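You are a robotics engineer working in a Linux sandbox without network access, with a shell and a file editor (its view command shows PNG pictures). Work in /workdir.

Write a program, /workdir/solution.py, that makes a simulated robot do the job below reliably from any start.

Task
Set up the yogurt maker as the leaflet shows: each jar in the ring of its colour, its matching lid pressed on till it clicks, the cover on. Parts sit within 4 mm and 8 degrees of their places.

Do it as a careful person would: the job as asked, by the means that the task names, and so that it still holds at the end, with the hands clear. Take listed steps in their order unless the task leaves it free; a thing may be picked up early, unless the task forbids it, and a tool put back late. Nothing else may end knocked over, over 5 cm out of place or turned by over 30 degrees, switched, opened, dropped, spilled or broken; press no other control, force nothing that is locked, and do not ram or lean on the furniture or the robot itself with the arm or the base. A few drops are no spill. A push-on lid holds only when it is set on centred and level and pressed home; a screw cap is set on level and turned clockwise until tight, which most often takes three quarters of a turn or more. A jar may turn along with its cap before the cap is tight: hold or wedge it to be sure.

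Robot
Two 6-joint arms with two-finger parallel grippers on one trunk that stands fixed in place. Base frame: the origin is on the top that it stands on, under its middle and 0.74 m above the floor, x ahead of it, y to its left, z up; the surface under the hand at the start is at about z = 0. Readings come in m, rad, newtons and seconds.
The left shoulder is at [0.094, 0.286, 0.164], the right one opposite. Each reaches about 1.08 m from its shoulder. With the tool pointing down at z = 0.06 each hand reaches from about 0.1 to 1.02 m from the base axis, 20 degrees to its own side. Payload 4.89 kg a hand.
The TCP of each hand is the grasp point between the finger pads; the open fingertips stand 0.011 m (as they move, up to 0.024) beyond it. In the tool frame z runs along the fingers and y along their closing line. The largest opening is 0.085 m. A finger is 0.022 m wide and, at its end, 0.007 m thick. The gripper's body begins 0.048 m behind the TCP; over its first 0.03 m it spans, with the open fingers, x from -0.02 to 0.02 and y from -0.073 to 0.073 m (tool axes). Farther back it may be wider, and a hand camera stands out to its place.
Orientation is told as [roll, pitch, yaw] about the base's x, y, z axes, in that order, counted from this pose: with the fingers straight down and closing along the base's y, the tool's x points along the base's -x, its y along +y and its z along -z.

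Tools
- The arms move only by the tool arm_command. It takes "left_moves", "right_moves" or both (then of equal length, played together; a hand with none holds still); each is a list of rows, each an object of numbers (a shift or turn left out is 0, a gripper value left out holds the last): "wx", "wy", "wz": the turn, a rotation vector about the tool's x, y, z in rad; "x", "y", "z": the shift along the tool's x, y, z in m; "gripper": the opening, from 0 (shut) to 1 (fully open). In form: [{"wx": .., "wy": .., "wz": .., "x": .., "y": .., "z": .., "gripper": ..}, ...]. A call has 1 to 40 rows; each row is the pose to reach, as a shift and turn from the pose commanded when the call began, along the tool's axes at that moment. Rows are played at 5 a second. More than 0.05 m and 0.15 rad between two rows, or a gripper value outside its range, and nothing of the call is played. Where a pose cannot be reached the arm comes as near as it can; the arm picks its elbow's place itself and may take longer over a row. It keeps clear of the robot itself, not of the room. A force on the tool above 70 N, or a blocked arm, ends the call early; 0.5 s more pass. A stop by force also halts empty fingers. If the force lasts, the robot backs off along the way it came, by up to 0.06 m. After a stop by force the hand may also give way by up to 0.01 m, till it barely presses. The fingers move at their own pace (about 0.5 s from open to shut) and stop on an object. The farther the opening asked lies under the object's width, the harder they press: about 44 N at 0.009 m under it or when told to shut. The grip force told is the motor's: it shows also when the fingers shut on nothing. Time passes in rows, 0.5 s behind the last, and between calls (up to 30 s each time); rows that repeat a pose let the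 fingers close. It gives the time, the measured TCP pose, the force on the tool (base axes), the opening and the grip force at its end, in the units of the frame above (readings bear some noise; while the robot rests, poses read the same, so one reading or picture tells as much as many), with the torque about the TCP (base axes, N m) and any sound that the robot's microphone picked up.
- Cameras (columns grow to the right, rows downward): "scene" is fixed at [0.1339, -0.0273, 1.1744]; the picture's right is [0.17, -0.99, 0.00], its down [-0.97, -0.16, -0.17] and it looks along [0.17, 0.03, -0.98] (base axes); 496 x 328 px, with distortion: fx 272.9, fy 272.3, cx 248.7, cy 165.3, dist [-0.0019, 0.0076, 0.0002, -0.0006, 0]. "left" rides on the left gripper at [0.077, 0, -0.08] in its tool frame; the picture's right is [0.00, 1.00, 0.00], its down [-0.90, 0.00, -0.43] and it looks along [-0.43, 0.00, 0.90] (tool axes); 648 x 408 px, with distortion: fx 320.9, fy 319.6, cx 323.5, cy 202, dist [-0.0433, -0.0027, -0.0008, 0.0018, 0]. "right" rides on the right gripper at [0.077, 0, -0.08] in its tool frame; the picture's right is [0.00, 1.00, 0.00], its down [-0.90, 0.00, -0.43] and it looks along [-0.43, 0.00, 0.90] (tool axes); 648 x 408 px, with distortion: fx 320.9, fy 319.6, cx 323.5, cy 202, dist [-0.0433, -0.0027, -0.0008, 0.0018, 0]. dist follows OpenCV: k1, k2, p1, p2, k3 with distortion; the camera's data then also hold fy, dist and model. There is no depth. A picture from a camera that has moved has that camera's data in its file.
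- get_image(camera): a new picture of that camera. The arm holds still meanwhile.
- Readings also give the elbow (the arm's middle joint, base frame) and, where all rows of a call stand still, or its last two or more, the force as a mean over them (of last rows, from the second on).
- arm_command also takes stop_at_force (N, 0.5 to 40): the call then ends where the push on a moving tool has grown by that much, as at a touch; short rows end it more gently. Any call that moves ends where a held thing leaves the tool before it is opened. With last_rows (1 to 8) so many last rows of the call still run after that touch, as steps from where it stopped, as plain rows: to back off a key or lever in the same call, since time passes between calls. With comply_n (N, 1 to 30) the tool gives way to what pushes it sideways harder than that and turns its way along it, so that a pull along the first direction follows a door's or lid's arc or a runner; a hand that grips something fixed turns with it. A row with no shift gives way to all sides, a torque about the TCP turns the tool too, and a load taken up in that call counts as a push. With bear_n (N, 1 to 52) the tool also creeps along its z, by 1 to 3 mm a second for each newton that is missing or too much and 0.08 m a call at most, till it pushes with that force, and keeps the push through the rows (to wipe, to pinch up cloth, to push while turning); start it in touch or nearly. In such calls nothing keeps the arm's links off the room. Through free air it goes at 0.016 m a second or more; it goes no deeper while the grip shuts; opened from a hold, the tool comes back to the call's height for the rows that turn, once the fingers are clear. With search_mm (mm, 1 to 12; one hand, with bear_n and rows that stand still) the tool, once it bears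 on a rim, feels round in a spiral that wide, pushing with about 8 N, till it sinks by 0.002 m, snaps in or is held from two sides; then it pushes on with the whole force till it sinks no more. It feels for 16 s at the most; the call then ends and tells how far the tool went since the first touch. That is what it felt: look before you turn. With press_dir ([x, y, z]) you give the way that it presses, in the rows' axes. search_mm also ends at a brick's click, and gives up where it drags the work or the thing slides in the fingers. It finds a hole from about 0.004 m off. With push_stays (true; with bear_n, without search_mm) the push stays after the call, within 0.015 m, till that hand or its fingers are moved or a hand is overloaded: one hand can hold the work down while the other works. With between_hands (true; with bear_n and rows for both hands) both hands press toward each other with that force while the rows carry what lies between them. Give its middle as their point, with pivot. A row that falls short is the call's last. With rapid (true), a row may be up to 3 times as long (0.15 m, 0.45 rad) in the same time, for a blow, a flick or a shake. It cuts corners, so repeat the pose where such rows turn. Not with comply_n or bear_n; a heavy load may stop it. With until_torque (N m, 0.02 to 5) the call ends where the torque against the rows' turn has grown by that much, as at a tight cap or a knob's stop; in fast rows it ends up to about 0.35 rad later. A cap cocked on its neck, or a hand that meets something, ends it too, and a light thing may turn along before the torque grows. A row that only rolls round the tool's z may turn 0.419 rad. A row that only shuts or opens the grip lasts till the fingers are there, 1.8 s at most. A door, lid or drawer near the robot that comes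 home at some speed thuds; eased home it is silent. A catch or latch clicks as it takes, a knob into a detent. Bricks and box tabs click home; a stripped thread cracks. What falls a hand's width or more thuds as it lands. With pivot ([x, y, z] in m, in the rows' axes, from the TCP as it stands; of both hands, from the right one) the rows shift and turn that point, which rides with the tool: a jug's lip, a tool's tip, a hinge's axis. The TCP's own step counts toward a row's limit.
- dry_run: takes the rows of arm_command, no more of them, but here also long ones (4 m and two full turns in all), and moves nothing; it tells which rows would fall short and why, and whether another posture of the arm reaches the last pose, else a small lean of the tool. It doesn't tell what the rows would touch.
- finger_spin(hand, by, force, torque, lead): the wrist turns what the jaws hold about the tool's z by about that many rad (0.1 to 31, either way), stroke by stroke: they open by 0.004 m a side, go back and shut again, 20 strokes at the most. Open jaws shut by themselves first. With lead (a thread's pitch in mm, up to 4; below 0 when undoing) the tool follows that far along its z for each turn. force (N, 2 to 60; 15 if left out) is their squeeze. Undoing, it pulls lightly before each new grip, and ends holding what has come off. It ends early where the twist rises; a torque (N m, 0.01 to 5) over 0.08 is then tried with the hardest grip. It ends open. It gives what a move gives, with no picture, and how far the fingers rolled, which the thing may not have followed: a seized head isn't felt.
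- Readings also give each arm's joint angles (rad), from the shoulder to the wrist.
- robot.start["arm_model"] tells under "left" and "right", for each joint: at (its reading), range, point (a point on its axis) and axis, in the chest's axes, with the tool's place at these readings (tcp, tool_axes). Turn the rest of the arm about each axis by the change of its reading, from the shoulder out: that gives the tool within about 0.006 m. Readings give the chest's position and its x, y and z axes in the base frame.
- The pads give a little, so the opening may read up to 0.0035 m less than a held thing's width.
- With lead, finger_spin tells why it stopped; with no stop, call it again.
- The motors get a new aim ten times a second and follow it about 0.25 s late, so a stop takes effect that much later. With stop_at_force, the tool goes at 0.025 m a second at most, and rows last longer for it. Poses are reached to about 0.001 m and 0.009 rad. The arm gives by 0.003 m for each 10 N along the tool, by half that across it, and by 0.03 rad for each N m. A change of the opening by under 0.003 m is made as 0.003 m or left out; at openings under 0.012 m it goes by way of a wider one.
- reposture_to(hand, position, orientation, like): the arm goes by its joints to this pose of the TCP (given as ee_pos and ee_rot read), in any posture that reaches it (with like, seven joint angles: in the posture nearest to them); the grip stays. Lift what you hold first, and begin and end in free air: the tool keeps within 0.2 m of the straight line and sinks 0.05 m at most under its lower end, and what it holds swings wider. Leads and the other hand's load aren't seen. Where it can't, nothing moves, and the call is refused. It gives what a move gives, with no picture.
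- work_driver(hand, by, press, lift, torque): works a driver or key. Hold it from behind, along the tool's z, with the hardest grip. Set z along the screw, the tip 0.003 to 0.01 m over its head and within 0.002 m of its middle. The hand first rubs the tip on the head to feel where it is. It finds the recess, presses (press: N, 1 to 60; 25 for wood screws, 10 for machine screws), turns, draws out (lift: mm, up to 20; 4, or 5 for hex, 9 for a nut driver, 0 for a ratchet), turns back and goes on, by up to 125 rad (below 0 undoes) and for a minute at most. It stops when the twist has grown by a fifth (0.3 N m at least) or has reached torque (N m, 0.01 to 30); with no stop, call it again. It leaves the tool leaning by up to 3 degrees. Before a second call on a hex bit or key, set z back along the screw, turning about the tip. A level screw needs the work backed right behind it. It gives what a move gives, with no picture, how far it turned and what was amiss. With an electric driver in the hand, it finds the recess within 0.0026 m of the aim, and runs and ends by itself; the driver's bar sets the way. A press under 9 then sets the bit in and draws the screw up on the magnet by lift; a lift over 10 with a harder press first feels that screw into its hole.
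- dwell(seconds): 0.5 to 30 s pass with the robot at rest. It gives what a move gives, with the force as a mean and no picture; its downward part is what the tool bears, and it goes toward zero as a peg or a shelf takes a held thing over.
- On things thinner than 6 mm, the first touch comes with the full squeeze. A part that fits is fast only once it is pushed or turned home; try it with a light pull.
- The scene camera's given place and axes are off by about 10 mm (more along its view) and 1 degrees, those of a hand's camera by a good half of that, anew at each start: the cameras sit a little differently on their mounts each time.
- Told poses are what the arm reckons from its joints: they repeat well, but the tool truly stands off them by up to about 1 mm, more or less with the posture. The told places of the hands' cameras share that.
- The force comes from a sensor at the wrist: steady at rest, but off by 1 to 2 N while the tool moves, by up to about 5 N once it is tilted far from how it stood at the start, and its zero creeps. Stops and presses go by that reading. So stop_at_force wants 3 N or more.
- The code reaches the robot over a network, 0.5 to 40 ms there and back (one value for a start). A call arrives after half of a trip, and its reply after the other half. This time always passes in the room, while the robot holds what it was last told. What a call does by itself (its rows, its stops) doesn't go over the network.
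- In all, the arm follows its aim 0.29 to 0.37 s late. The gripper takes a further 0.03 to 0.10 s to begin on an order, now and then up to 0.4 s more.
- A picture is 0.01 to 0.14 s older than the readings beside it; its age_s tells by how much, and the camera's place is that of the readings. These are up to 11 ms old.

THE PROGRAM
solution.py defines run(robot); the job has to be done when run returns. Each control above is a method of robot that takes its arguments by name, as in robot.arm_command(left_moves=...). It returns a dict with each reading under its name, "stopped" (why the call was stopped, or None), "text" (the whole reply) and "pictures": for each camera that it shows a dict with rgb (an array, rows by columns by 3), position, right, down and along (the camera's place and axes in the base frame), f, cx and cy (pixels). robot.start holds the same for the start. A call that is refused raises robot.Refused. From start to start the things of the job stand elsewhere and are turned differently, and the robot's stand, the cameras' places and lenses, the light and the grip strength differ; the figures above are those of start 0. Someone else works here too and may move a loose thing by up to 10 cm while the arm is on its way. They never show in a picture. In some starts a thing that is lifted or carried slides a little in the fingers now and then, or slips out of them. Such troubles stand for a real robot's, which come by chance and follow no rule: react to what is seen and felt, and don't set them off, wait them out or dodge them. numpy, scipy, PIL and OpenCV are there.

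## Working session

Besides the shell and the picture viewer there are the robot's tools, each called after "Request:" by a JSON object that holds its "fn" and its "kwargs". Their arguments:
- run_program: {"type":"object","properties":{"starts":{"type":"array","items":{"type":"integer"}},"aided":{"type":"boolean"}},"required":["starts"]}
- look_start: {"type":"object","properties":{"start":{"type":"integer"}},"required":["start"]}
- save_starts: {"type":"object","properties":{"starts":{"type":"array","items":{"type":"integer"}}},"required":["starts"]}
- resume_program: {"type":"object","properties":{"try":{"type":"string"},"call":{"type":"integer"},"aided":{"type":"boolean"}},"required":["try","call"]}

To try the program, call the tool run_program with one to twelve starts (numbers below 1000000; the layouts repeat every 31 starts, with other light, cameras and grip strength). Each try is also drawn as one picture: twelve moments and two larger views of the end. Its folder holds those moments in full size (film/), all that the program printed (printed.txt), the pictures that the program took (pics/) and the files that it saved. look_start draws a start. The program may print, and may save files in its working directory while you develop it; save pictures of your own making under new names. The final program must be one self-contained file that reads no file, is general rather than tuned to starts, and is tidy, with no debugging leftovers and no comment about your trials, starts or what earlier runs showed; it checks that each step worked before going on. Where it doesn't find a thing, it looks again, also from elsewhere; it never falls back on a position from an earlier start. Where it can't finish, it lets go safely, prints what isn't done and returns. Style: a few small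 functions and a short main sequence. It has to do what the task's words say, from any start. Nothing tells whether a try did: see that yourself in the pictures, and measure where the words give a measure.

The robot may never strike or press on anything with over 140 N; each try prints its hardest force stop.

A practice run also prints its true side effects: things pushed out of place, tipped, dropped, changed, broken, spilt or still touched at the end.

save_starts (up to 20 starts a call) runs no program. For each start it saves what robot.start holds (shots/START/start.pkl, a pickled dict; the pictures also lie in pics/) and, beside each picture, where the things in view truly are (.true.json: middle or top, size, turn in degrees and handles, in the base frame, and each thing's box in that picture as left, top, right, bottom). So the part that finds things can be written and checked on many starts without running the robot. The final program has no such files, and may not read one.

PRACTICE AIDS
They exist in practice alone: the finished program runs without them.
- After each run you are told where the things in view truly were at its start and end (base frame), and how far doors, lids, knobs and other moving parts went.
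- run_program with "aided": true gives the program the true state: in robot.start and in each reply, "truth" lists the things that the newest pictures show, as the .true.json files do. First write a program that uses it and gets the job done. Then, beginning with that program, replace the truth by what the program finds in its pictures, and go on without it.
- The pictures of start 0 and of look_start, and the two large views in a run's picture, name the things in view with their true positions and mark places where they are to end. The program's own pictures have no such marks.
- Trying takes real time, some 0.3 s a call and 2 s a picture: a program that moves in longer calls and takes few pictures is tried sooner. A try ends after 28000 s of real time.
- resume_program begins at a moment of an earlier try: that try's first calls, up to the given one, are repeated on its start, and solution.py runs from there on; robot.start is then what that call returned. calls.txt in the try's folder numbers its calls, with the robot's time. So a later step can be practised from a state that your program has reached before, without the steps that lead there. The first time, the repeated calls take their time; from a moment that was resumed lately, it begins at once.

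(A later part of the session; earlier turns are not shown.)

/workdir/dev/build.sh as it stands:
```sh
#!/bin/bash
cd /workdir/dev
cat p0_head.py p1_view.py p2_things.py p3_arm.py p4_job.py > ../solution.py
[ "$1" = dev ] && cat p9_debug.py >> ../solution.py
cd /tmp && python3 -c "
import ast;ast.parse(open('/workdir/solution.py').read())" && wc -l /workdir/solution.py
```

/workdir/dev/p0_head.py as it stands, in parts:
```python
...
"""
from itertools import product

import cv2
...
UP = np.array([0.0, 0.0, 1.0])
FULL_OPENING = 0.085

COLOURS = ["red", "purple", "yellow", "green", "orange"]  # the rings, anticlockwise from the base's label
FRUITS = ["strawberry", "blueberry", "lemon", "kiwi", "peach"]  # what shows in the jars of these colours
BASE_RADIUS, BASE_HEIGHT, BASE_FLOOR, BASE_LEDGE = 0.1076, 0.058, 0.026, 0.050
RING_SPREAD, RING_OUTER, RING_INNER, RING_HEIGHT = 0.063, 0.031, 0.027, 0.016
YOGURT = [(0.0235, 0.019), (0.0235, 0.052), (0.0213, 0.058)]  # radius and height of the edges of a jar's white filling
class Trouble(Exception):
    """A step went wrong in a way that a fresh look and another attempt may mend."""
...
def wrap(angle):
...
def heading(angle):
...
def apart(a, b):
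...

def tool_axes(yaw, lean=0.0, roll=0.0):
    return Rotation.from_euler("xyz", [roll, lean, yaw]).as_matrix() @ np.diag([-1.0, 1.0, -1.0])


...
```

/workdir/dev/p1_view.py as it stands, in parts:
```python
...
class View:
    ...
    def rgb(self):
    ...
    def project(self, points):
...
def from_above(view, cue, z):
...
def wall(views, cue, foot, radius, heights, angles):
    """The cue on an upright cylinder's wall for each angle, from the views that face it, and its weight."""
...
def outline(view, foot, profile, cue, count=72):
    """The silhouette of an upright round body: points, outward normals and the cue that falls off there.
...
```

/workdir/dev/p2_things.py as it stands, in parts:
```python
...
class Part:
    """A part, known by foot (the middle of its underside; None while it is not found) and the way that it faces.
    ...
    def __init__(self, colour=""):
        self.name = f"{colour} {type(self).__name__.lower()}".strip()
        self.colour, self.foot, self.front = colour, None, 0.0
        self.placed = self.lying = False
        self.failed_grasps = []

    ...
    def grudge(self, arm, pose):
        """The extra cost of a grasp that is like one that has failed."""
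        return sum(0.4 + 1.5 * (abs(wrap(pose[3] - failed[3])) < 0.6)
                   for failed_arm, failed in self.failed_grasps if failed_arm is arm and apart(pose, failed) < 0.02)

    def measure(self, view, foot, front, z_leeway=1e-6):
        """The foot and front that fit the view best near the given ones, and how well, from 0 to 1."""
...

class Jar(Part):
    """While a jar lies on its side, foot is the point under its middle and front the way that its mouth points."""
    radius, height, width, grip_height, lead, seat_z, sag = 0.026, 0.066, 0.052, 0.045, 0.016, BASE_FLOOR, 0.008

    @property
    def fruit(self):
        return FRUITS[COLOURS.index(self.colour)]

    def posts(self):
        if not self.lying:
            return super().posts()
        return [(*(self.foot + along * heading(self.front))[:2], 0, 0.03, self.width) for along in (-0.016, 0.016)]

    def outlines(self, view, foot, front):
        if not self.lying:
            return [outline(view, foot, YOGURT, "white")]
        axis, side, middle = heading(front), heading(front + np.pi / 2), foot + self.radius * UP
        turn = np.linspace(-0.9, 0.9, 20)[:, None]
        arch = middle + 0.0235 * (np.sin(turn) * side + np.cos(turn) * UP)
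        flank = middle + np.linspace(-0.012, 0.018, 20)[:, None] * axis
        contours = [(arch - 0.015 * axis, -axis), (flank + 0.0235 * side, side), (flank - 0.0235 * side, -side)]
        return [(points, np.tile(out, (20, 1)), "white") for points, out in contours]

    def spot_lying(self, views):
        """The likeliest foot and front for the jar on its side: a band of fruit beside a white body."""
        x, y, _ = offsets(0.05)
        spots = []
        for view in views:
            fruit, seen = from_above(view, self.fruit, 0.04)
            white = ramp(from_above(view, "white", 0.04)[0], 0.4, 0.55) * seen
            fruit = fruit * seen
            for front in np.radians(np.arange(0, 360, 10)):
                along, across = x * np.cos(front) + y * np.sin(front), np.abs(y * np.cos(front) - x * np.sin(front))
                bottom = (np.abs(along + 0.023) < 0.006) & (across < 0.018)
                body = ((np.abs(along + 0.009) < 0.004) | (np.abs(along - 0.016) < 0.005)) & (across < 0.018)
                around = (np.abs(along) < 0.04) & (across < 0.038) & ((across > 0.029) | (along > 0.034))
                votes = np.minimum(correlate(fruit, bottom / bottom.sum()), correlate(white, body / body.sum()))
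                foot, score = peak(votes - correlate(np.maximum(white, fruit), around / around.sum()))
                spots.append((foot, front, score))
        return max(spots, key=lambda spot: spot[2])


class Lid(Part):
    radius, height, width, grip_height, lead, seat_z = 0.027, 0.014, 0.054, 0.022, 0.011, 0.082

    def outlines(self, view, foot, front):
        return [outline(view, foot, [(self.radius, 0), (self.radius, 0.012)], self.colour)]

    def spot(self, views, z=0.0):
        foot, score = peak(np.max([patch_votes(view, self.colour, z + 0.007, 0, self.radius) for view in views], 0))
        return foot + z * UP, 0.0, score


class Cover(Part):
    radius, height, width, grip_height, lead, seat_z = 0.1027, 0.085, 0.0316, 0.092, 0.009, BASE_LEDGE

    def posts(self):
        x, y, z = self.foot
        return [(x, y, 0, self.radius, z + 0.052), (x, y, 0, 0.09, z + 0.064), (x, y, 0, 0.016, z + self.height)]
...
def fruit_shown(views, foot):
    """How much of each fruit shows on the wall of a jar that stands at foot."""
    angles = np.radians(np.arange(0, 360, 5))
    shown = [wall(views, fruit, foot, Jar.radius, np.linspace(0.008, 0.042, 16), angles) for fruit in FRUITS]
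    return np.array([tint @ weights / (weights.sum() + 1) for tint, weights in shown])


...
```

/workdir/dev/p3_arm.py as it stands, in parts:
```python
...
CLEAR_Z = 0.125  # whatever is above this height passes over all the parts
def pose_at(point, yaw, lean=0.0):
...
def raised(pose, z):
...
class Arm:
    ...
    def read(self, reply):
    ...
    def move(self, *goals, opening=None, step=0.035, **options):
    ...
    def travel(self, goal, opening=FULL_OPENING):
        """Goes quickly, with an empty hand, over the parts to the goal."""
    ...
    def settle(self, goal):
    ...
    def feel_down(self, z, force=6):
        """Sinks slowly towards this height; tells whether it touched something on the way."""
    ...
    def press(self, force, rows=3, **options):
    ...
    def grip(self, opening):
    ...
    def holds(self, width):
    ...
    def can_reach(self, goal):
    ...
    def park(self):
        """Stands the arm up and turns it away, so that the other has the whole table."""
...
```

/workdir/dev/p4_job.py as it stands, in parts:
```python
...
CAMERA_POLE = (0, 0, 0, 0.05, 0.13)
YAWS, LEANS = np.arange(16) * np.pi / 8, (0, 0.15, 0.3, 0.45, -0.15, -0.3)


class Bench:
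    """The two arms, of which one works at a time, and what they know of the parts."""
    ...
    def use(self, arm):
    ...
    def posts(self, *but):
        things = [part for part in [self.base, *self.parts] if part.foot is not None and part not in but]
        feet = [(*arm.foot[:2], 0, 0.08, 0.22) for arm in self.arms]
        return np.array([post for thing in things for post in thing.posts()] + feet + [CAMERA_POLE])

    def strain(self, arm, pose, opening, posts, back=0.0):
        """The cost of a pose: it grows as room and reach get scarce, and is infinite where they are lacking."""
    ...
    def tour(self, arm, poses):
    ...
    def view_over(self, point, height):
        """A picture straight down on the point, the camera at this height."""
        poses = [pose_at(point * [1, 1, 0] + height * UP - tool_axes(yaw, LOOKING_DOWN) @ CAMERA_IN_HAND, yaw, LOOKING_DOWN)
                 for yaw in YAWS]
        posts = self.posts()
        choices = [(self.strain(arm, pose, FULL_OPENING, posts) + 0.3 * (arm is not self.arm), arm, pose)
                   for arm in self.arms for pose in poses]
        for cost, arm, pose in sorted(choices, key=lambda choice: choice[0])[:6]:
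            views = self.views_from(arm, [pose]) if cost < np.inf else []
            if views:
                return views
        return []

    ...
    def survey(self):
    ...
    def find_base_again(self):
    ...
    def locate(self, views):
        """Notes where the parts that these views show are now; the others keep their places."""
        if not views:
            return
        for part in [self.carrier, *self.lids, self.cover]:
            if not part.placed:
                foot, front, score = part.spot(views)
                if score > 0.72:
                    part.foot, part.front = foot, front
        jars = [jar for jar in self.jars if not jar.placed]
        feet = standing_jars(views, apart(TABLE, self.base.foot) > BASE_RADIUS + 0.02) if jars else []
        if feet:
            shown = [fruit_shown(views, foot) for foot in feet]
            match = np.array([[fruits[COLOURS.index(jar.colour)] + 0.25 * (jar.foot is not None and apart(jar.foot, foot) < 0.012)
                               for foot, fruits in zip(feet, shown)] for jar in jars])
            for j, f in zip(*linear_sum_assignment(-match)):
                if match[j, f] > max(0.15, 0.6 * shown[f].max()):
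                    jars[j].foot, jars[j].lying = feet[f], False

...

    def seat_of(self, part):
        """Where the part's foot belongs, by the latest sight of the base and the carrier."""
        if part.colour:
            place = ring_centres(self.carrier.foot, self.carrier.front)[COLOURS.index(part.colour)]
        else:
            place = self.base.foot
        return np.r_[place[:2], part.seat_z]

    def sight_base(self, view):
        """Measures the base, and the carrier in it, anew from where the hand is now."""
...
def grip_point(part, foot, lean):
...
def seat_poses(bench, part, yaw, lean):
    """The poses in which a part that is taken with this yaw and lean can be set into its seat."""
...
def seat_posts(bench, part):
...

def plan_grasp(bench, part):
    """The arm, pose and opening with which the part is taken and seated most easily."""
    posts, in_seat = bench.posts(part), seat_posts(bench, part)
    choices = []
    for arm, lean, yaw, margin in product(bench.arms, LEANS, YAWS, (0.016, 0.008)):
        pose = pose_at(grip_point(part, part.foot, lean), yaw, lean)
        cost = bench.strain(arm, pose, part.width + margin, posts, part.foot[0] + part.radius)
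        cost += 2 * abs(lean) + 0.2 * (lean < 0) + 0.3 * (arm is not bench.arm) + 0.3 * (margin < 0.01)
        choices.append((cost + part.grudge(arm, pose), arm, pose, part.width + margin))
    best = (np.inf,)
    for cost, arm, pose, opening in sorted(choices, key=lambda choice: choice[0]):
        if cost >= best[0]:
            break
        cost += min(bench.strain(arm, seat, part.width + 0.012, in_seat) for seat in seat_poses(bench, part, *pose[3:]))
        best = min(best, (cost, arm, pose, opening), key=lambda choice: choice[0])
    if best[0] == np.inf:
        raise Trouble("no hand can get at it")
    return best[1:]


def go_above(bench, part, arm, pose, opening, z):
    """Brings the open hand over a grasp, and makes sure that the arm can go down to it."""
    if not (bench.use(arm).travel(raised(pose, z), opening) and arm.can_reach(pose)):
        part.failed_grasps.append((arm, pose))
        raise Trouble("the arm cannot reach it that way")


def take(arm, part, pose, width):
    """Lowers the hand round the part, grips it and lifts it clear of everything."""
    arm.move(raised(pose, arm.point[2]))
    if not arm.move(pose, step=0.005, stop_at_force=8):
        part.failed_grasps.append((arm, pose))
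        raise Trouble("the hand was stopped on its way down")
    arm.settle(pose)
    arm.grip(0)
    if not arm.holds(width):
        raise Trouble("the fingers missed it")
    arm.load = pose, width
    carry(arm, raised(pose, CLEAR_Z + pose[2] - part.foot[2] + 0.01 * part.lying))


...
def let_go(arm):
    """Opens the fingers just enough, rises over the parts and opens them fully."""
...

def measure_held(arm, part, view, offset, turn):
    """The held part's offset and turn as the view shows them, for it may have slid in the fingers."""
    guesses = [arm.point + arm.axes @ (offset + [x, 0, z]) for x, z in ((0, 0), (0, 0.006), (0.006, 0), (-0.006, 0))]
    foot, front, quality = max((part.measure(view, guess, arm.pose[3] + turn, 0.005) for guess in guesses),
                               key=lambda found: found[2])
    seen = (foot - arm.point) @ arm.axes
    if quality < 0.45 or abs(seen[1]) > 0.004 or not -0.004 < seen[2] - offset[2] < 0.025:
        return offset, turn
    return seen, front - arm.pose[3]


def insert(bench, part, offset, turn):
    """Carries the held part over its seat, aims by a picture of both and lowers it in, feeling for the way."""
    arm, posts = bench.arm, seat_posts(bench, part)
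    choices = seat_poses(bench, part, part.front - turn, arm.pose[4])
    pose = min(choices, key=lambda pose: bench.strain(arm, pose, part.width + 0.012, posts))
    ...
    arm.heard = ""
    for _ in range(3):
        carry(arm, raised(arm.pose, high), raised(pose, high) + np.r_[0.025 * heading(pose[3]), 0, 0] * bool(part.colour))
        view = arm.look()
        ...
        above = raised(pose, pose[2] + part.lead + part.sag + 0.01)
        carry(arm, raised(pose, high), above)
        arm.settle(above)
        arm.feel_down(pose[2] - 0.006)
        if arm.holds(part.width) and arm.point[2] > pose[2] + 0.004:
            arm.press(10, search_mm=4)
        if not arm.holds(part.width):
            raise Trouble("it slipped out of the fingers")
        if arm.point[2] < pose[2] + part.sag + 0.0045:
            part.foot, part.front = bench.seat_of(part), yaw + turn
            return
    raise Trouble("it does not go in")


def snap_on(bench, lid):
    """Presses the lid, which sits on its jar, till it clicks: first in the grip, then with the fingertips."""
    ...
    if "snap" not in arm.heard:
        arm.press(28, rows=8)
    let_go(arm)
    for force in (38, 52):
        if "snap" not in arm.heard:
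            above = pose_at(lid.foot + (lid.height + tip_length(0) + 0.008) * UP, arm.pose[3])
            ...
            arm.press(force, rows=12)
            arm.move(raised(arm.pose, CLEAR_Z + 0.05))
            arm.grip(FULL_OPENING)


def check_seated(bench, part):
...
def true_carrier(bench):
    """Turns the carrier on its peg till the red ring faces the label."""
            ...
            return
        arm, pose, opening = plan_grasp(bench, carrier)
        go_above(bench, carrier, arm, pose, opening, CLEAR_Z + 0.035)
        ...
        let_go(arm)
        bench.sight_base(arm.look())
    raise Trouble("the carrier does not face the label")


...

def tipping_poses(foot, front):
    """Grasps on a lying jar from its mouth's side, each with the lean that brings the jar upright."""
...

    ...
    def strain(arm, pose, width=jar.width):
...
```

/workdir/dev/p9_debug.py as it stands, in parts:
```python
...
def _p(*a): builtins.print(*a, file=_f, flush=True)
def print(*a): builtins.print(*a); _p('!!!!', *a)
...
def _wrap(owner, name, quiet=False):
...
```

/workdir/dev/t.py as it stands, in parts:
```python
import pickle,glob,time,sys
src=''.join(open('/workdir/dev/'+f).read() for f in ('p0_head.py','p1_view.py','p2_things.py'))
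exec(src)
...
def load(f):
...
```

```bash
cd /workdir/dev
python3 - <<'EOF'
def sub(f, a, b):
    s=open(f).read(); assert s.count(a)==1, (f,s.count(a),a); open(f,'w').write(s.replace(a,b))
def between(f,a,b,new):
    s=open(f).read(); i=s.index(a); j=s.index(b,i) if b else len(s); open(f,'w').write(s[:i]+new+s[j:])
f='p2_things.py'
sub(f,'''        self.placed = self.lying = False
''','''        self.placed = self.fallen = False
''')
sub(f,'''        return sum(0.4 + 1.5 * (abs(wrap(pose[3] - failed[3])) < 0.6)
                   for failed_arm, failed in self.failed_grasps if failed_arm is arm and apart(pose, failed) < 0.02)
''','''        return sum(0.2 + 1.5 * np.all(np.abs(wrap(pose[3:] - failed[3:])) < [0.5, 0.2])
                   for failed_arm, failed in self.failed_grasps if failed_arm is arm and apart(pose, failed) < 0.02)

    def grips(self):
        """The yaws with which a hand can take the part, each with the width that it then holds."""
        return [(yaw, self.width) for yaw in YAWS]

    def looks_fallen(self, view):
        return self.fallen

    def strokes(self, turn):
        """Pairs of hand poses (ahead of the foot, height, lean) that tip the fallen part right side up."""
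        return []
''')
between(f,'class Jar(Part):','    def spot_lying','''class Jar(Part):
    """A fallen jar lies on its side: foot is the point under its middle and front the way that its mouth points."""
    radius, height, width, lead, seat_z, sag = 0.026, 0.066, 0.052, 0.016, BASE_FLOOR, 0.008

    @property
    def grip_height(self):
        return 0.029 if self.fallen else 0.045

    def posts(self):
        if not self.fallen:
            return super().posts()
        return [(*(self.foot + along * heading(self.front))[:2], 0, 0.03, self.width) for along in (-0.016, 0.016)]

    def grips(self):
        if not self.fallen:
            return super().grips()
        return [(self.front + k * np.pi / 2, width) for k, width in enumerate([self.width, self.height] * 2)]

    def strokes(self, turn):
        way = round(np.cos(turn))
        return [((0.011 * way, 0.029, 0.175 + 0.785 * way), (-0.003 * way, 0.044, 0.175 - 0.785 * way))] if way else []

    def outlines(self, view, foot, front):
        if not self.fallen:
            return [outline(view, foot, YOGURT, "white")]
        axis, middle = heading(front), foot + self.radius * UP
        side = np.cross(view.eye - middle, axis)
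        side /= np.linalg.norm(side)
        turn = np.linspace(-0.9, 0.9, 20)[:, None]
        arch = middle + 0.0235 * (np.sin(turn) * side + np.cos(turn) * np.cross(axis, side))
        flank = middle + np.linspace(-0.012, 0.018, 20)[:, None] * axis
        contours = [(arch - 0.015 * axis, -axis), (flank + 0.0235 * side, side), (flank - 0.0235 * side, -side)]
        return [(points, np.tile(out, (20, 1)), "white") for points, out in contours]

''')
sub(f,'''from_above(view, self.fruit, 0.04)''','''from_above(view, FRUITS[self.colour], 0.04)''')
sub(f,'''    shown = [wall(views, fruit, foot, Jar.radius, np.linspace(0.008, 0.042, 16), angles) for fruit in FRUITS]
    return np.array([tint @ weights / (weights.sum() + 1) for tint, weights in shown])
''','''    shown = {colour: wall(views, fruit, foot, Jar.radius, np.linspace(0.008, 0.042, 16), angles)
             for colour, fruit in FRUITS.items()}
    return {colour: tint @ weights / (weights.sum() + 1) for colour, (tint, weights) in shown.items()}
''')
sub(f,'''    """How much of each fruit shows on the wall of a jar that stands at foot."""''','''    """For each colour, how much of its fruit shows on the wall of a jar that stands at foot."""''')
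sub(f,'''class Lid(Part):
''','''class Lid(Part):
    """A fallen lid lies upside down."""
''')
sub(f,'''        return [outline(view, foot, [(self.radius, 0), (self.radius, 0.012)], self.colour)]
''','''        return [outline(view, foot, [(self.radius, 0), (self.radius, 0.012)], self.colour)]

    def looks_fallen(self, view):
        """Whether the hollow side shows: then the rim stands out brightly against the shade within."""
        radii = np.arange(0.017, 0.0266, 0.0005)[:, None, None]
        points = self.foot + self.height * UP + radii * heading(np.radians(np.arange(0, 360, 5)))
        brightness = view.read(np.log(cv2.GaussianBlur(view.rgb.sum(2), (0, 0), 0.7) + 10), view.project(points))[0]
        return np.median((brightness[5:] - brightness[:-5]).max(0)) > 0.18

    def strokes(self, turn):
        return [((0.008, 0.022, 0.96), (-0.015, 0.035, -0.70)), ((0.017, 0.029, 0.96), (-0.002, 0.0245, -0.61))]
''')
f='p0_head.py'
sub(f,'''FRUITS = ["strawberry", "blueberry", "lemon", "kiwi", "peach"]  # what shows in the jars of these colours
''','''FRUITS = {"red": "strawberry", "purple": "blueberry", "yellow": "lemon", "green": "kiwi", "orange": "peach"}
''')
sub(f,'''FULL_OPENING = 0.085
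''','''FULL_OPENING = 0.085
YAWS, LEANS = np.arange(16) * np.pi / 8, (0, 0.15, 0.3, 0.45, -0.15, -0.3, -0.45)  # how a hand may take a part
''')
f='p4_job.py'
sub(f,'''YAWS, LEANS = np.arange(16) * np.pi / 8, (0, 0.15, 0.3, 0.45, -0.15, -0.3)
''','')
sub(f,'''        feet = [(*arm.foot[:2], 0, 0.08, 0.22) for arm in self.arms]
''','''        feet = [(*arm.foot[:2], 0, radius, top) for arm in self.arms for radius, top in ((0.08, 0.22), (0.115, 0.02))]
''')
between(f,'            match = np.array([[fruits','    def seat_of','''            match = np.array([[fruits[jar.colour] + 0.25 * (jar.foot is not None and apart(jar.foot, foot) < 0.012)
                               for foot, fruits in zip(feet, shown)] for jar in jars])
            for j, f in zip(*linear_sum_assignment(-match)):
                if match[j, f] > max(0.15, 0.6 * max(shown[f].values())):
                    jars[j].foot, jars[j].fallen = feet[f], False

    def search(self, part):
        """Looks for a part that is not where it was: from above its last place, from the side, then everywhere."""
        places = [] if part.foot is None else [part.foot, part.foot + [0.1, 0, 0]]
        looks = [lambda place=place: self.view_over(place, 0.36) for place in places]
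        looks += [lambda arm=arm, poses=poses: self.tour(arm, poses)
                  for poses in (SURVEY, SECOND_SURVEY) for arm in sorted(self.arms, key=lambda arm: arm is not self.arm)]
        part.foot, part.fallen = None, False
        for look in looks:
            views = look()
            self.locate(views)
            if isinstance(part, Jar) and views:
                foot, front, score = part.spot_lying(views)
                if score > 0.62 and all(apart(foot, post) > post[3] for post in self.posts(part)):
                    part.foot, part.front, part.fallen = foot, front, True
            if part.foot is not None:
                return
        raise Trouble("it was not found")

''')
between(f,'def plan_grasp','def measure_held','''def plan_grasp(bench, part):
    """The arm, pose, width and opening with which the part is taken and seated most easily."""
    posts, in_seat = bench.posts(part), seat_posts(bench, part)
    choices = []
    for arm, lean, (yaw, width), margin in product(bench.arms, LEANS, part.grips(), (0.016, 0.008)):
        pose = pose_at(grip_point(part, part.foot, lean), yaw, lean)
        cost = bench.strain(arm, pose, width + margin, posts, part.foot[0] + part.radius) + part.grudge(arm, pose)
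        cost += 2 * abs(lean) + 0.2 * (lean < 0) + 0.3 * (arm is not bench.arm) + 0.3 * (margin < 0.01) + (width > part.width)
        choices.append((cost, arm, pose, width, width + margin))
    best = (np.inf,)
    for cost, arm, pose, *widths in sorted(choices, key=cost_of):
        if cost >= best[0]:
            break
        if not part.fallen:
            cost += min(bench.strain(arm, seat, part.width + 0.012, in_seat) for seat in seat_poses(bench, part, *pose[3:]))
        best = min(best, (cost, arm, pose, *widths), key=cost_of)
    if best[0] == np.inf:
        raise Trouble("no hand can get at it")
    return best[1:]


def approach(bench, part):
    """Brings an open hand over the best grasp that its arm can go down to; returns the pose, width and opening."""
    for _ in range(12):
        arm, pose, width, opening = plan_grasp(bench, part)
        arrived = bench.use(arm).travel(raised(pose, part.foot[2] + part.height + 0.05), opening)
        if arrived and arm.can_reach(raised(pose, pose[2] - 0.005)):
            return pose, width, opening
        part.failed_grasps.append((arm, pose))
    raise Trouble("no arm can reach it")


def take(arm, part, pose, width):
    """Lowers the open hand round the part and grips it."""
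    if not arm.move(pose, step=0.005, stop_at_force=8):
        part.failed_grasps.append((arm, pose))
        raise Trouble("the hand was stopped on its way down")
    arm.settle(pose)
    arm.grip(0)
    if not arm.holds(width):
        raise Trouble("the fingers missed it")
    arm.load = pose, width


def carry(arm, part, *goals):
    arrived = arm.move(*goals, step=0.03)
    if not arrived:
        arm.grip(0)
    if not arm.holds(arm.load[1]):
        part.foot = arm.point * [1, 1, 0]
        raise Trouble("it slipped out of the fingers")
    if not arrived:
        raise Trouble("the arm could not carry it there")


def set_down(arm, part, pose, lift):
    """Carries the held part to this pose on the table, this much above it, and loosens the fingers there."""
    high = max(arm.point[2], pose[2] + lift)
    carry(arm, part, raised(arm.pose, high), raised(pose, high), raised(pose, pose[2] + 0.025))
    arm.feel_down(pose[2] - 0.01, force=4)
    loosen(arm)


def loosen(arm):
    arm.load = None
    arm.grip(arm.opening + 0.012)


def withdraw(arm):
    """Rises over the parts and opens the fingers fully."""
    arm.move(raised(arm.pose, max(arm.point[2] + 0.04, CLEAR_Z + 0.05)))
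    arm.grip(FULL_OPENING)


def pick_up(bench, part):
    """Takes the part after a close look; returns its foot in the tool's axes and its front against the hand's yaw."""
    for _ in range(3):
        pose, width, opening = approach(bench, part)
        arm, view = bench.arm, bench.arm.look()
        if part.foot[2] < 0.005 and not part.fallen:
            bench.locate([view])
        part.foot, part.front, quality = part.measure(view, part.foot, part.front)
        if quality < 0.45:
            raise Trouble("it is not where it was")
        part.fallen, moved = part.looks_fallen(view), apart(part.foot, pose)
        pose[:2] = part.foot[:2]
        if isinstance(part, Jar) and part.fallen:
            pose[3] += wrap(4 * (part.front - pose[3])) / 4
        if moved < 0.01 and bench.strain(arm, pose, opening, bench.posts(part), pose[0] + part.radius) < np.inf:
            arm.move(raised(pose, arm.point[2]))
            take(arm, part, pose, width)
            carry(arm, part, raised(pose, CLEAR_Z + pose[2] - part.foot[2]))
            return (part.foot - pose[:3]) @ tool_axes(*pose[3:]), part.front - pose[3]
    raise Trouble("it does not stay in one place")


''')
sub(f,'''        carry(arm, raised(arm.pose, high), raised(pose, high) + np.r_''','''        carry(arm, part, raised(arm.pose, high), raised(pose, high) + np.r_''')
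sub(f,'''        carry(arm, raised(pose, high), above)
''','''        carry(arm, part, raised(pose, high), above)
''')
sub(f,'''        if arm.holds(part.width) and arm.point[2] > pose[2] + 0.004:
            arm.press(10, search_mm=4)
        if not arm.holds(part.width):
            raise Trouble("it slipped out of the fingers")
        if arm.point[2] < pose[2] + part.sag + 0.0045:
            part.foot, part.front = bench.seat_of(part), yaw + turn
            return
''','''        home = pose[2] + part.sag + 0.0045
        if arm.holds(part.width) and arm.point[2] > pose[2] + 0.004:
            arm.press(10, rows=6)
        if arm.holds(part.width) and arm.point[2] > home:
            arm.press(10, search_mm=4)
        if arm.point[2] < home or not arm.holds(part.width):
            part.foot, part.front = bench.seat_of(part), yaw + turn
            return
''')
sub(f,'''        arm.press(28, rows=8)
    let_go(arm)
''','''        arm.press(28, rows=8)
    loosen(arm)
    withdraw(arm)
''')
sub(f,'''            arm.move(raised(arm.pose, CLEAR_Z + 0.05))
            arm.grip(FULL_OPENING)
''','''            withdraw(arm)
''')
between(f,'''        arm, pose, opening = plan_grasp(bench, carrier)''','''        bench.sight_base(arm.look())''','''        pose, width, _ = approach(bench, carrier)
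        arm = bench.arm
        take(arm, carrier, pose, width)
        arm.move(pose + [0, 0, 0, error, 0])
        carrier.front += error
        loosen(arm)
        withdraw(arm)
''')
between(f,'def tipping_poses',None,'''def set_right(bench, part, offset, turn):
    """Sets the held, fallen part down where there is room and tips it right side up, stroke by stroke."""
    arm, posts = bench.arm, bench.posts(part)
    pose, width = arm.load
    steps = [(0, pose[2] - part.foot[2], pose[4]), *sum(part.strokes(turn), ())]

    def cost(poses):
        return sum(bench.strain(arm, step, width + 0.012, posts) for step in poses) + apart(poses[0], pose)

    poses = min(([pose_at(place + ahead * heading(yaw) + z * UP, yaw, lean) for ahead, z, lean in steps]
                 for place in free_places(bench, part) for yaw in YAWS), key=cost, default=None)
    if poses is None or cost(poses) == np.inf:
        raise Trouble("there is no room to set it right")
    set_down(arm, part, poses[0], CLEAR_Z)
    part.foot = poses[0][:3] * [1, 1, 0]
    for grasp, release in zip(poses[1::2], poses[2::2]):
        arm.move(raised(grasp, grasp[2] + 0.004))
        take(arm, part, grasp, width)
        set_down(arm, part, release, 0.035)
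    withdraw(arm)


def free_hand(arm, part):
    """Sets what the hand still holds down where it was taken, and withdraws the hand."""
    with suppress(Trouble):
        if arm.load is not None and arm.holds(arm.load[1]):
            set_down(arm, part, arm.load[0], CLEAR_Z)
    if arm.opening < FULL_OPENING - 0.003:
        loosen(arm)
        withdraw(arm)


# ---------------------------------------------------------------- the job

def install(bench, part):
    held = pick_up(bench, part)
    if part.fallen:
        set_right(bench, part, *held)
        return
    insert(bench, part, *held)
    if isinstance(part, Lid):
        snap_on(bench, part)
    else:
        loosen(bench.arm)
        withdraw(bench.arm)
    check_seated(bench, part)


def install_all(bench, parts):
    """Installs the parts, those on the working arm's side first; one that makes trouble goes to the back of the line."""
    line = sorted(parts, key=lambda part: 0 if part.foot is None else -bench.arm.side * part.foot[1])
    attempts = dict.fromkeys(parts, 0)
    while line:
        part = line.pop(0)
        attempts[part] += 1
        if attempts[part] > 9:
            raise Trouble(f"the {part.name} cannot be put in place")
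        try:
            if attempts[part] > 1 or part.foot is None:
                bench.search(part)
            install(bench, part)
        except Trouble as trouble:
            print(f"{part.name}: {trouble}")
            free_hand(bench.arm, part)
            if isinstance(trouble, BaseMoved):
                bench.find_base_again()
        if not part.placed:
            line.insert(0 if attempts[part] < 5 else len(line), part)


def run(robot):
    bench = Bench(robot)
    try:
        bench.survey()
        for parts in ([bench.carrier], bench.jars):
            install_all(bench, parts)
            true_carrier(bench)
        install_all(bench, bench.lids)
        install_all(bench, [bench.cover])
        print("The yogurt maker is set up.")
    except (Trouble, robot.Refused) as trouble:
        left = [part.name for part in bench.parts if not part.placed]
        print(f"Stopped: {trouble}. Not in place: {', '.join(left) or 'nothing'}.")
        free_hand(bench.arm, Part())
    bench.arm.park()
''')
sub('p0_head.py','from itertools import product\n','from contextlib import suppress\nfrom itertools import product\n')
sub('p0_head.py','''def tool_axes(''','''def cost_of(choice):
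    return choice[0]


def tool_axes(''')
sub(f,'sorted(choices, key=lambda choice: choice[0])[:6]','sorted(choices, key=cost_of)[:6]')
EOF
grep -n "lying\|let_go\|put_back\|go_above" p*.py; grep -n "slipped" ../runs/01[01]*/log.txt | head -20; grep -n "" ../runs/011_start39/calls.txt | sed -n '1,5p;100,110p'
```

```text
p2_things.py:130:    def spot_lying(self, views):
p4_job.py:140:                foot, front, score = part.spot_lying(views)
p9_debug.py:37:_wrap(Part, 'measure', True); _wrap(Camera, 'calibrate'); _wrap(Base, 'find_label'); _wrap(Jar, 'spot_lying'); _wrap(Arm, 'can_reach')
../runs/010_start0/log.txt:283:!!!! green lid: it slipped out of the fingers
../runs/010_start38/log.txt:86:!!!! purple jar: it slipped out of the fingers
../runs/011_start37/log.txt:176:!!!! orange jar: it slipped out of the fingers
../runs/011_start39/log.txt:328:!!!! orange lid: it slipped out of the fingers
../runs/011_start43/log.txt:139:!!!! yellow jar: it slipped out of the fingers
../runs/011_start46/log.txt:191:!!!! orange jar: it slipped out of the fingers
../runs/011_start47/log.txt:165:!!!! green jar: it slipped out of the fingers
../runs/011_start48/log.txt:387:!!!! cover: it slipped out of the fingers
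../runs/011_start49/log.txt:226:!!!! orange jar: it slipped out of the fingers
1:1 1.9 s arm_command
2:2 4.1 s arm_command
3:3 6.4 s arm_command
4:4 6.4 s get_image
5:5 8.0 s arm_command
100:100 155.7 s arm_command
101:101 157.6 s arm_command
102:102 161.0 s arm_command
103:103 161.1 s get_image
104:104 162.8 s arm_command
105:105 163.9 s arm_command
106:106 164.9 s arm_command
107:107 168.3 s arm_command
108:108 169.4 s arm_command
109:109 170.8 s arm_command
110:110 171.9 s arm_command
```

```bash
cd /workdir/dev
python3 - <<'EOF'
def sub(f, a, b):
    s=open(f).read(); assert s.count(a)==1, (f,s.count(a),a); open(f,'w').write(s.replace(a,b))
f='p4_job.py'
sub(f,'''        if arm.point[2] < home or not arm.holds(part.width):
''','''        check_hold(arm, part)
        if arm.point[2] < home:
''')
sub(f,'''def carry(arm, part, *goals):
    arrived = arm.move(*goals, step=0.03)
    if not arrived:
        arm.grip(0)
    if not arm.holds(arm.load[1]):
        part.foot = arm.point * [1, 1, 0]
        raise Trouble("it slipped out of the fingers")
''','''def check_hold(arm, part):
    if not arm.holds(arm.load[1]):
        part.foot = arm.point * [1, 1, 0]
        raise Trouble("it slipped out of the fingers")


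def carry(arm, part, *goals):
    arrived = arm.move(*goals, step=0.03)
    if not arrived:
        arm.grip(0)
    check_hold(arm, part)
''')
sub(f,'''                    part.foot, part.front, part.fallen = foot, front, True
            if part.foot is not None:
''','''                    part.foot, part.front, part.fallen = foot, front, True
            for view in views:
                foot, front, quality = part.measure(view, seat, self.base.front)
                if quality > 0.6 and apart(foot, seat) < 0.005 and apart(view.eye, seat) > 0.07:
                    part.foot, part.front, part.fallen = foot, front, False
            if part.foot is not None:
''')
sub(f,'''        part.foot, part.fallen = None, False
        for look''','''        part.foot, part.fallen, seat = None, False, self.seat_of(part)
        for look''')
sub('p9_debug.py',"_wrap(Arm, 'can_reach')","_wrap(Arm, 'can_reach')\n_lf = Lid.looks_fallen\ndef _lf2(self, view):\n    radii = np.arange(0.017, 0.0266, 0.0005)[:, None, None]\n    points = self.foot + self.height * UP + radii * heading(np.radians(np.arange(0, 360, 5)))\n    b = view.read(np.log(cv2.GaussianBlur(view.rgb.sum(2), (0, 0), 0.7) + 10), view.project(points))[0]\n    _p('   rimrise', self.name, round(float(np.median((b[5:] - b[:-5]).max(0))), 3))\n    return _lf(self, view)\nLid.looks_fallen = _lf2")
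EOF
cat > xa_flip.py <<'EOF'

_run2 = _run
def _run(robot):
    bench = Bench(robot); bench.survey()
    for lid in bench.lids:
        try:
            held = pick_up(bench, lid); _p('#### flipping', lid.name, lid.fallen)
            set_right(bench, lid, *held)
            bench.search(lid)
            held = pick_up(bench, lid); _p('#### flipping back', lid.name, lid.fallen)
            set_right(bench, lid, *held)
            bench.search(lid)
            approach(bench, lid); v = bench.arm.look(); lid.foot, _, q = lid.measure(v, lid.foot, 0); _p('#### now', lid.looks_fallen(v))
        except Trouble as t:
            print(lid.name, t); free_hand(bench.arm, lid)
    bench.arm.park()
EOF
./build.sh dev; cat xa_flip.py >> ../solution.py
```

```text
1168 /workdir/solution.py
```

Request:
{"fn": "run_program", "kwargs": {"starts": [39]}}

```text
start 39: the program ran to its end; ended at 556 s after 316 calls; force stops 0; side effects: none; picture: runs/016_start39/film.png
truly, at the start (base frame, m): yogurt maker base middle [0.339, 0.203, 0.029], turned -94.0 degrees; jar carrier middle [0.45, 0.562, 0.039], turned 1.0 degrees; strawberry yogurt jar middle [0.287, 0.381, 0.033], turned -31.0 degrees; blueberry yogurt jar middle [0.242, 0.647, 0.033], turned 155.0 degrees; lemon yogurt jar middle [0.42, 0.369, 0.033], turned 85.0 degrees; kiwi yogurt jar middle [0.278, 0.484, 0.033], turned -35.0 degrees; peach yogurt jar middle [0.08, 0.253, 0.033], turned -158.0 degrees; dome cover middle [0.481, -0.043, 0.043], turned -89.0 degrees; red jar lid middle [0.509, 0.259, 0.007], turned -7.0 degrees; purple jar lid middle [0.303, -0.173, 0.007], turned -67.0 degrees; yellow jar lid middle [0.29, -0.023, 0.007], turned -126.0 degrees; green jar lid middle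 [0.469, -0.213, 0.007], turned 33.0 degrees; orange jar lid middle [0.142, 0.045, 0.007], turned 66.0 degrees; leaflet middle [0.717, 0.199, 0.133], turned -91.0 degrees
truly, at the end (base frame, m): yogurt maker base middle [0.339, 0.203, 0.029], turned -94.0 degrees; jar carrier middle [0.45, 0.562, 0.039], turned 1.0 degrees; strawberry yogurt jar middle [0.287, 0.381, 0.033], turned -31.0 degrees; blueberry yogurt jar middle [0.242, 0.647, 0.033], turned 155.0 degrees; lemon yogurt jar middle [0.42, 0.369, 0.033], turned 85.0 degrees; kiwi yogurt jar middle [0.278, 0.484, 0.033], turned -35.0 degrees; peach yogurt jar middle [0.08, 0.253, 0.033], turned -158.0 degrees; dome cover middle [0.481, -0.043, 0.043], turned -89.0 degrees; red jar lid middle [0.14, -0.049, 0.007], turned -164.0 degrees; purple jar lid middle [0.334, -0.17, 0.007], turned -113.0 degrees; yellow jar lid middle [0.224, 0.011, 0.007], turned -80.0 degrees; green jar lid middle [0.302, -0.262, 0.007], turned -82.0 degrees; orange jar lid middle [0.2, -0.11, 0.007], turned -158.0 degrees
purple lid the fingers missed it
yellow lid it slipped out of the fingers
green lid the fingers missed it
orange lid the fingers missed it
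```

```bash
cd /workdir/runs/016_start39; grep -n "####\|!!!!\|rimrise" log.txt; awk '/#### flipping purple/{f=1} f&&n<62{print; n++}' log.txt | cut -c1-200
```

```text
50:   rimrise red lid 0.029
57:#### flipping red lid False
90:   rimrise red lid 0.626
98:   rimrise red lid 0.727
105:#### flipping back red lid True
136:   rimrise red lid 0.003
137:#### now False
146:   rimrise purple lid 0.011
153:#### flipping purple lid False
184:   rimrise purple lid 0.824
191:#### flipping back purple lid True
205:!!!! purple lid the fingers missed it
216:   rimrise yellow lid 0.016
222:#### flipping yellow lid False
233:!!!! yellow lid it slipped out of the fingers
244:   rimrise green lid 0.042
250:#### flipping green lid False
281:   rimrise green lid 0.957
288:#### flipping back green lid True
303:!!!! green lid the fingers missed it
314:   rimrise orange lid 0.002
320:#### flipping orange lid False
366:   rimrise orange lid 0.587
373:#### flipping back orange lid True
390:!!!! orange lid the fingers missed it
#### flipping purple lid False
203.0 l carry<set_down<set_right [ 0.2893 -0.17    0.0465  0.001   0.002 ] F [-0.4, 0.1, 0.8] op 0.0536 
205.8 l feel_down<set_down<set_right [ 0.2898 -0.1707  0.0219  0.001   0.002 ] F [0.4, -0.4, 0.9] op 0.0536 {'stopped in row 11 (left hand)': 'the force on the tool changed by as much as was asked; th
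206.8 l grip<loosen<set_down<set_right [ 0.2904 -0.1701  0.0219  0.001   0.002 ] F [-0.2, -0.5, 0.2] op 0.0657 
209.5 l set_right<_run<run [ 0.2973 -0.1701  0.0261  0.014   0.962 ] F [1.1, 0.2, 3.0] op 0.0657 
210.5 l take<set_right<_run [ 0.2978 -0.1692  0.0218 -0.003   0.955 ] F [0.9, -0.2, 3.0] op 0.0657 
211.6 l settle<take<set_right [ 0.2982 -0.1708  0.0218  0.006   0.967 ] F [0.9, -0.6, 2.9] op 0.0657 
212.6 l settle<take<set_right [ 0.2978 -0.1694  0.0227 -0.002   0.956 ] F [1.3, -0.9, 2.7] op 0.0657 
214.5 l grip<take<set_right<_run [ 0.298  -0.1695  0.0226 -0.002   0.956 ] F [1.6, -0.6, 3.0] op 0.0536 
219.1 l carry<set_down<set_right [ 0.275  -0.1697  0.0595 -0.002  -0.698 ] F [0.1, 0.5, -1.4] op 0.0536 
221.8 l feel_down<set_down<set_right [ 0.2752 -0.1701  0.0347 -0.002  -0.698 ] F [1.4, -0.2, -0.6] op 0.0536 {'stopped in row 11 (left hand)': 'the force on the tool changed by as much as was asked; t
222.9 l grip<loosen<set_down<set_right [ 0.2752 -0.17    0.0346 -0.002  -0.698 ] F [1.2, 0.1, -1.4] op 0.0657 
226.9 l set_right<_run<run [ 0.3071 -0.1701  0.0332  0.007   0.956 ] F [1.1, -0.3, 3.9] op 0.0657 
228.0 l take<set_right<_run [ 0.3072 -0.1701  0.0289  0.007   0.964 ] F [1.6, -0.1, 2.9] op 0.0657 
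229.6 l grip<take<set_right<_run [ 0.3072 -0.1702  0.0287  0.      0.962 ] F [1.3, -0.2, 3.7] op 0.0533 
234.1 l carry<set_down<set_right [ 0.2873 -0.1697  0.0497 -0.002  -0.607 ] F [-0.1, 0.0, -0.9] op 0.0533 
236.8 l feel_down<set_down<set_right [ 0.2875 -0.1698  0.0236  0.     -0.607 ] F [-0.2, -0.4, -0.5] op 0.0533 {'stopped in row 11 (left hand)': 'the force on the tool changed by as much as was asked; 
238.1 l grip<loosen<set_down<set_right [ 0.2875 -0.1698  0.0235  0.     -0.607 ] F [0.1, 0.0, -1.4] op 0.0651 
239.9 l withdraw<set_right<_run [ 0.2871 -0.1693  0.1751  0.     -0.607 ] F [0.4, 0.3, -2.0] op 0.0651 
240.9 l grip<withdraw<set_right<_run [ 0.2871 -0.1694  0.175   0.     -0.607 ] F [0.1, 0.3, -2.3] op 0.0853 
243.0 l travel<views_from<view_over<<lambda> [ 0.3036 -0.2021  0.2553 -1.176   0.433 ] F [0.5, -0.1, 1.0] op 0.0853 
  PIC 21 views_from<view_over<search<_run
   located carrier=[450 570] red jar=[286 382] purple jar=[240 648] yellow jar=[420 370] green jar=[276 486] orange jar=[ 78 254] red lid=[138 -46] purple lid=[ 288 -170] yellow lid=[290 -22] green li
   measure (purple lid [0.5099 0.5505 0.082 ] 3.0805) -> ([0.5099 0.5505 0.082 ] 3.0805 0.0)
   plan_grasp (purple lid) -> (left [ 0.288  -0.17    0.022  -1.1781  0.    ] 0.054 0.07)
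245.2 l travel<approach<pick_up<_run [ 0.2878 -0.1705  0.1594 -1.178   0.003 ] F [-0.1, -0.7, 0.0] op 0.0704 
246.7 l travel<approach<pick_up [ 0.2884 -0.1701  0.0639 -1.178   0.    ] F [0.2, -0.4, 0.1] op 0.0704 
   can_reach (left [ 0.288  -0.17    0.017  -1.1781  0.    ]) -> True
  PIC 22 pick_up<_run<run<<module><_run_code
   located carrier=[450 570] red jar=[286 382] purple jar=[240 648] yellow jar=[420 370] green jar=[276 486] orange jar=[ 78 254] red lid=[138 -46] purple lid=[ 290 -172] yellow lid=[290 -22] green li
   measure (purple lid [ 0.29  -0.172  0.   ] 0.0) -> ([ 0.2892 -0.1702  0.    ] 0.0 0.9028)
   rimrise purple lid 0.824
248.4 l pick_up<_run<run [ 0.2884 -0.1701  0.064  -1.178   0.    ] F [0.2, -0.1, 0.3] op 0.0704 
251.1 l take<pick_up<_run [ 0.2894 -0.1703  0.0225 -1.178   0.    ] F [0.0, 0.3, -0.2] op 0.0704 
252.1 l settle<take<pick_up [ 0.2895 -0.1703  0.0215 -1.187  -0.005 ] F [0.2, -0.2, -0.2] op 0.0704 
253.1 l settle<take<pick_up [ 0.2894 -0.1703  0.0226 -1.178   0.007 ] F [-0.1, 0.0, -0.2] op 0.0704 
254.8 l grip<take<pick_up<_run [ 0.2894 -0.1704  0.0231 -1.173   0.005 ] F [0.0, 0.1, 2.2] op 0.0533 
256.7 l carry<pick_up<_run [ 0.289  -0.1697  0.1465 -1.182   0.002 ] F [0.3, -0.5, -0.6] op 0.0533 
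#### flipping back purple lid True
261.2 l carry<set_down<set_right [ 0.29   -0.1702  0.0466 -0.002  -0.003 ] F [-0.4, -0.2, -0.3] op 0.0533 
263.8 l feel_down<set_down<set_right [ 0.2902 -0.1704  0.0229 -0.002  -0.002 ] F [0.5, -0.1, 0.3] op 0.0533 {'stopped in row 10 (left hand)': 'the force on the tool changed by as much as was asked; th
265.1 l grip<loosen<set_down<set_right [ 0.2902 -0.1704  0.0228  0.     -0.002 ] F [0.2, -0.3, -0.2] op 0.0651 
267.7 l set_right<_run<run [ 0.2984 -0.1702  0.0261 -0.004   0.96  ] F [1.0, -0.6, 3.1] op 0.0651 
268.8 l take<set_right<_run [ 0.2976 -0.1696  0.022  -0.004   0.96  ] F [0.6, -1.1, 4.1] op 0.0651 
269.8 l settle<take<set_right [ 0.2981 -0.1703  0.0221  0.014   0.96  ] F [0.6, -0.9, 3.1] op 0.0651 
271.5 l grip<take<set_right<_run [ 0.2983 -0.1701  0.0223  0.005   0.96  ] F [1.0, -0.3, 3.3] op 0.0533 
276.1 l carry<set_down<set_right [ 0.2743 -0.1701  0.0599  0.     -0.702 ] F [0.1, 0.0, -2.1] op 0.0533 
278.8 l feel_down<set_down<set_right [ 0.2746 -0.1701  0.0354  0.003  -0.707 ] F [0.5, -0.1, 0.0] op 0.0533 {'stopped in row 11 (left hand)': 'the force on the tool changed by as much as was asked; th
279.8 l grip<loosen<set_down<set_right [ 0.2746 -0.17    0.0354  0.     -0.7   ] F [0.4, 0.6, -1.3] op 0.0651 
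283.9 l set_right<_run<run [ 0.3067 -0.1698  0.0336  0.003   0.959 ] F [0.8, -0.5, 3.2] op 0.0651 
284.9 l take<set_right<_run [ 0.3069 -0.1699  0.029   0.002   0.959 ] F [0.4, -0.2, 3.0] op 0.0651 
286.6 l grip<take<set_right<_run [ 0.3073 -0.1701  0.0287  0.004   0.958 ] F [0.3, -0.7, 4.8] op 0.0 
!!!! purple lid the fingers missed it
287.8 l grip<loosen<free_hand<_run [ 0.3073 -0.1701  0.0286  0.004   0.958 ] F [0.4, -0.3, 3.3] op 0.0121 
289.7 l withdraw<free_hand<_run [ 0.3077 -0.17    0.1752  0.004   0.956 ] F [1.0, -0.6, 3.0] op 0.0121 
291.1 l grip<withdraw<free_hand<_run [ 0.3078 -0.17    0.1751  0.004   0.958 ] F [0.8, -1.0, 2.8] op 0.0853 
   plan_grasp (yellow lid) -> (left [ 0.29   -0.022   0.022  -0.7854  0.    ] 0.054 0.07)
293.3 l travel<approach<pick_up<_run [ 0.2902 -0.022   0.161  -0.786   0.    ] F [0.8, -0.1, -0.8] op 0.0704 
294.7 l travel<approach<pick_up [ 0.2897 -0.0218  0.0631 -0.786   0.    ] F [-0.4, -0.1, -0.3] op 0.0704 
   can_reach (left [ 0.29   -0.022   0.017  -0.7854  0.    ]) -> True
  PIC 23 pick_up<_run<run<<module><_run_code
   located carrier=[450 570] red jar=[286 382] purple jar=[240 648] yellow jar=[420 370] green jar=[276 486] orange jar=[ 78 254] red lid=[138 -46] purple lid=[ 290 -170] yellow lid=[290 -24] green li
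```

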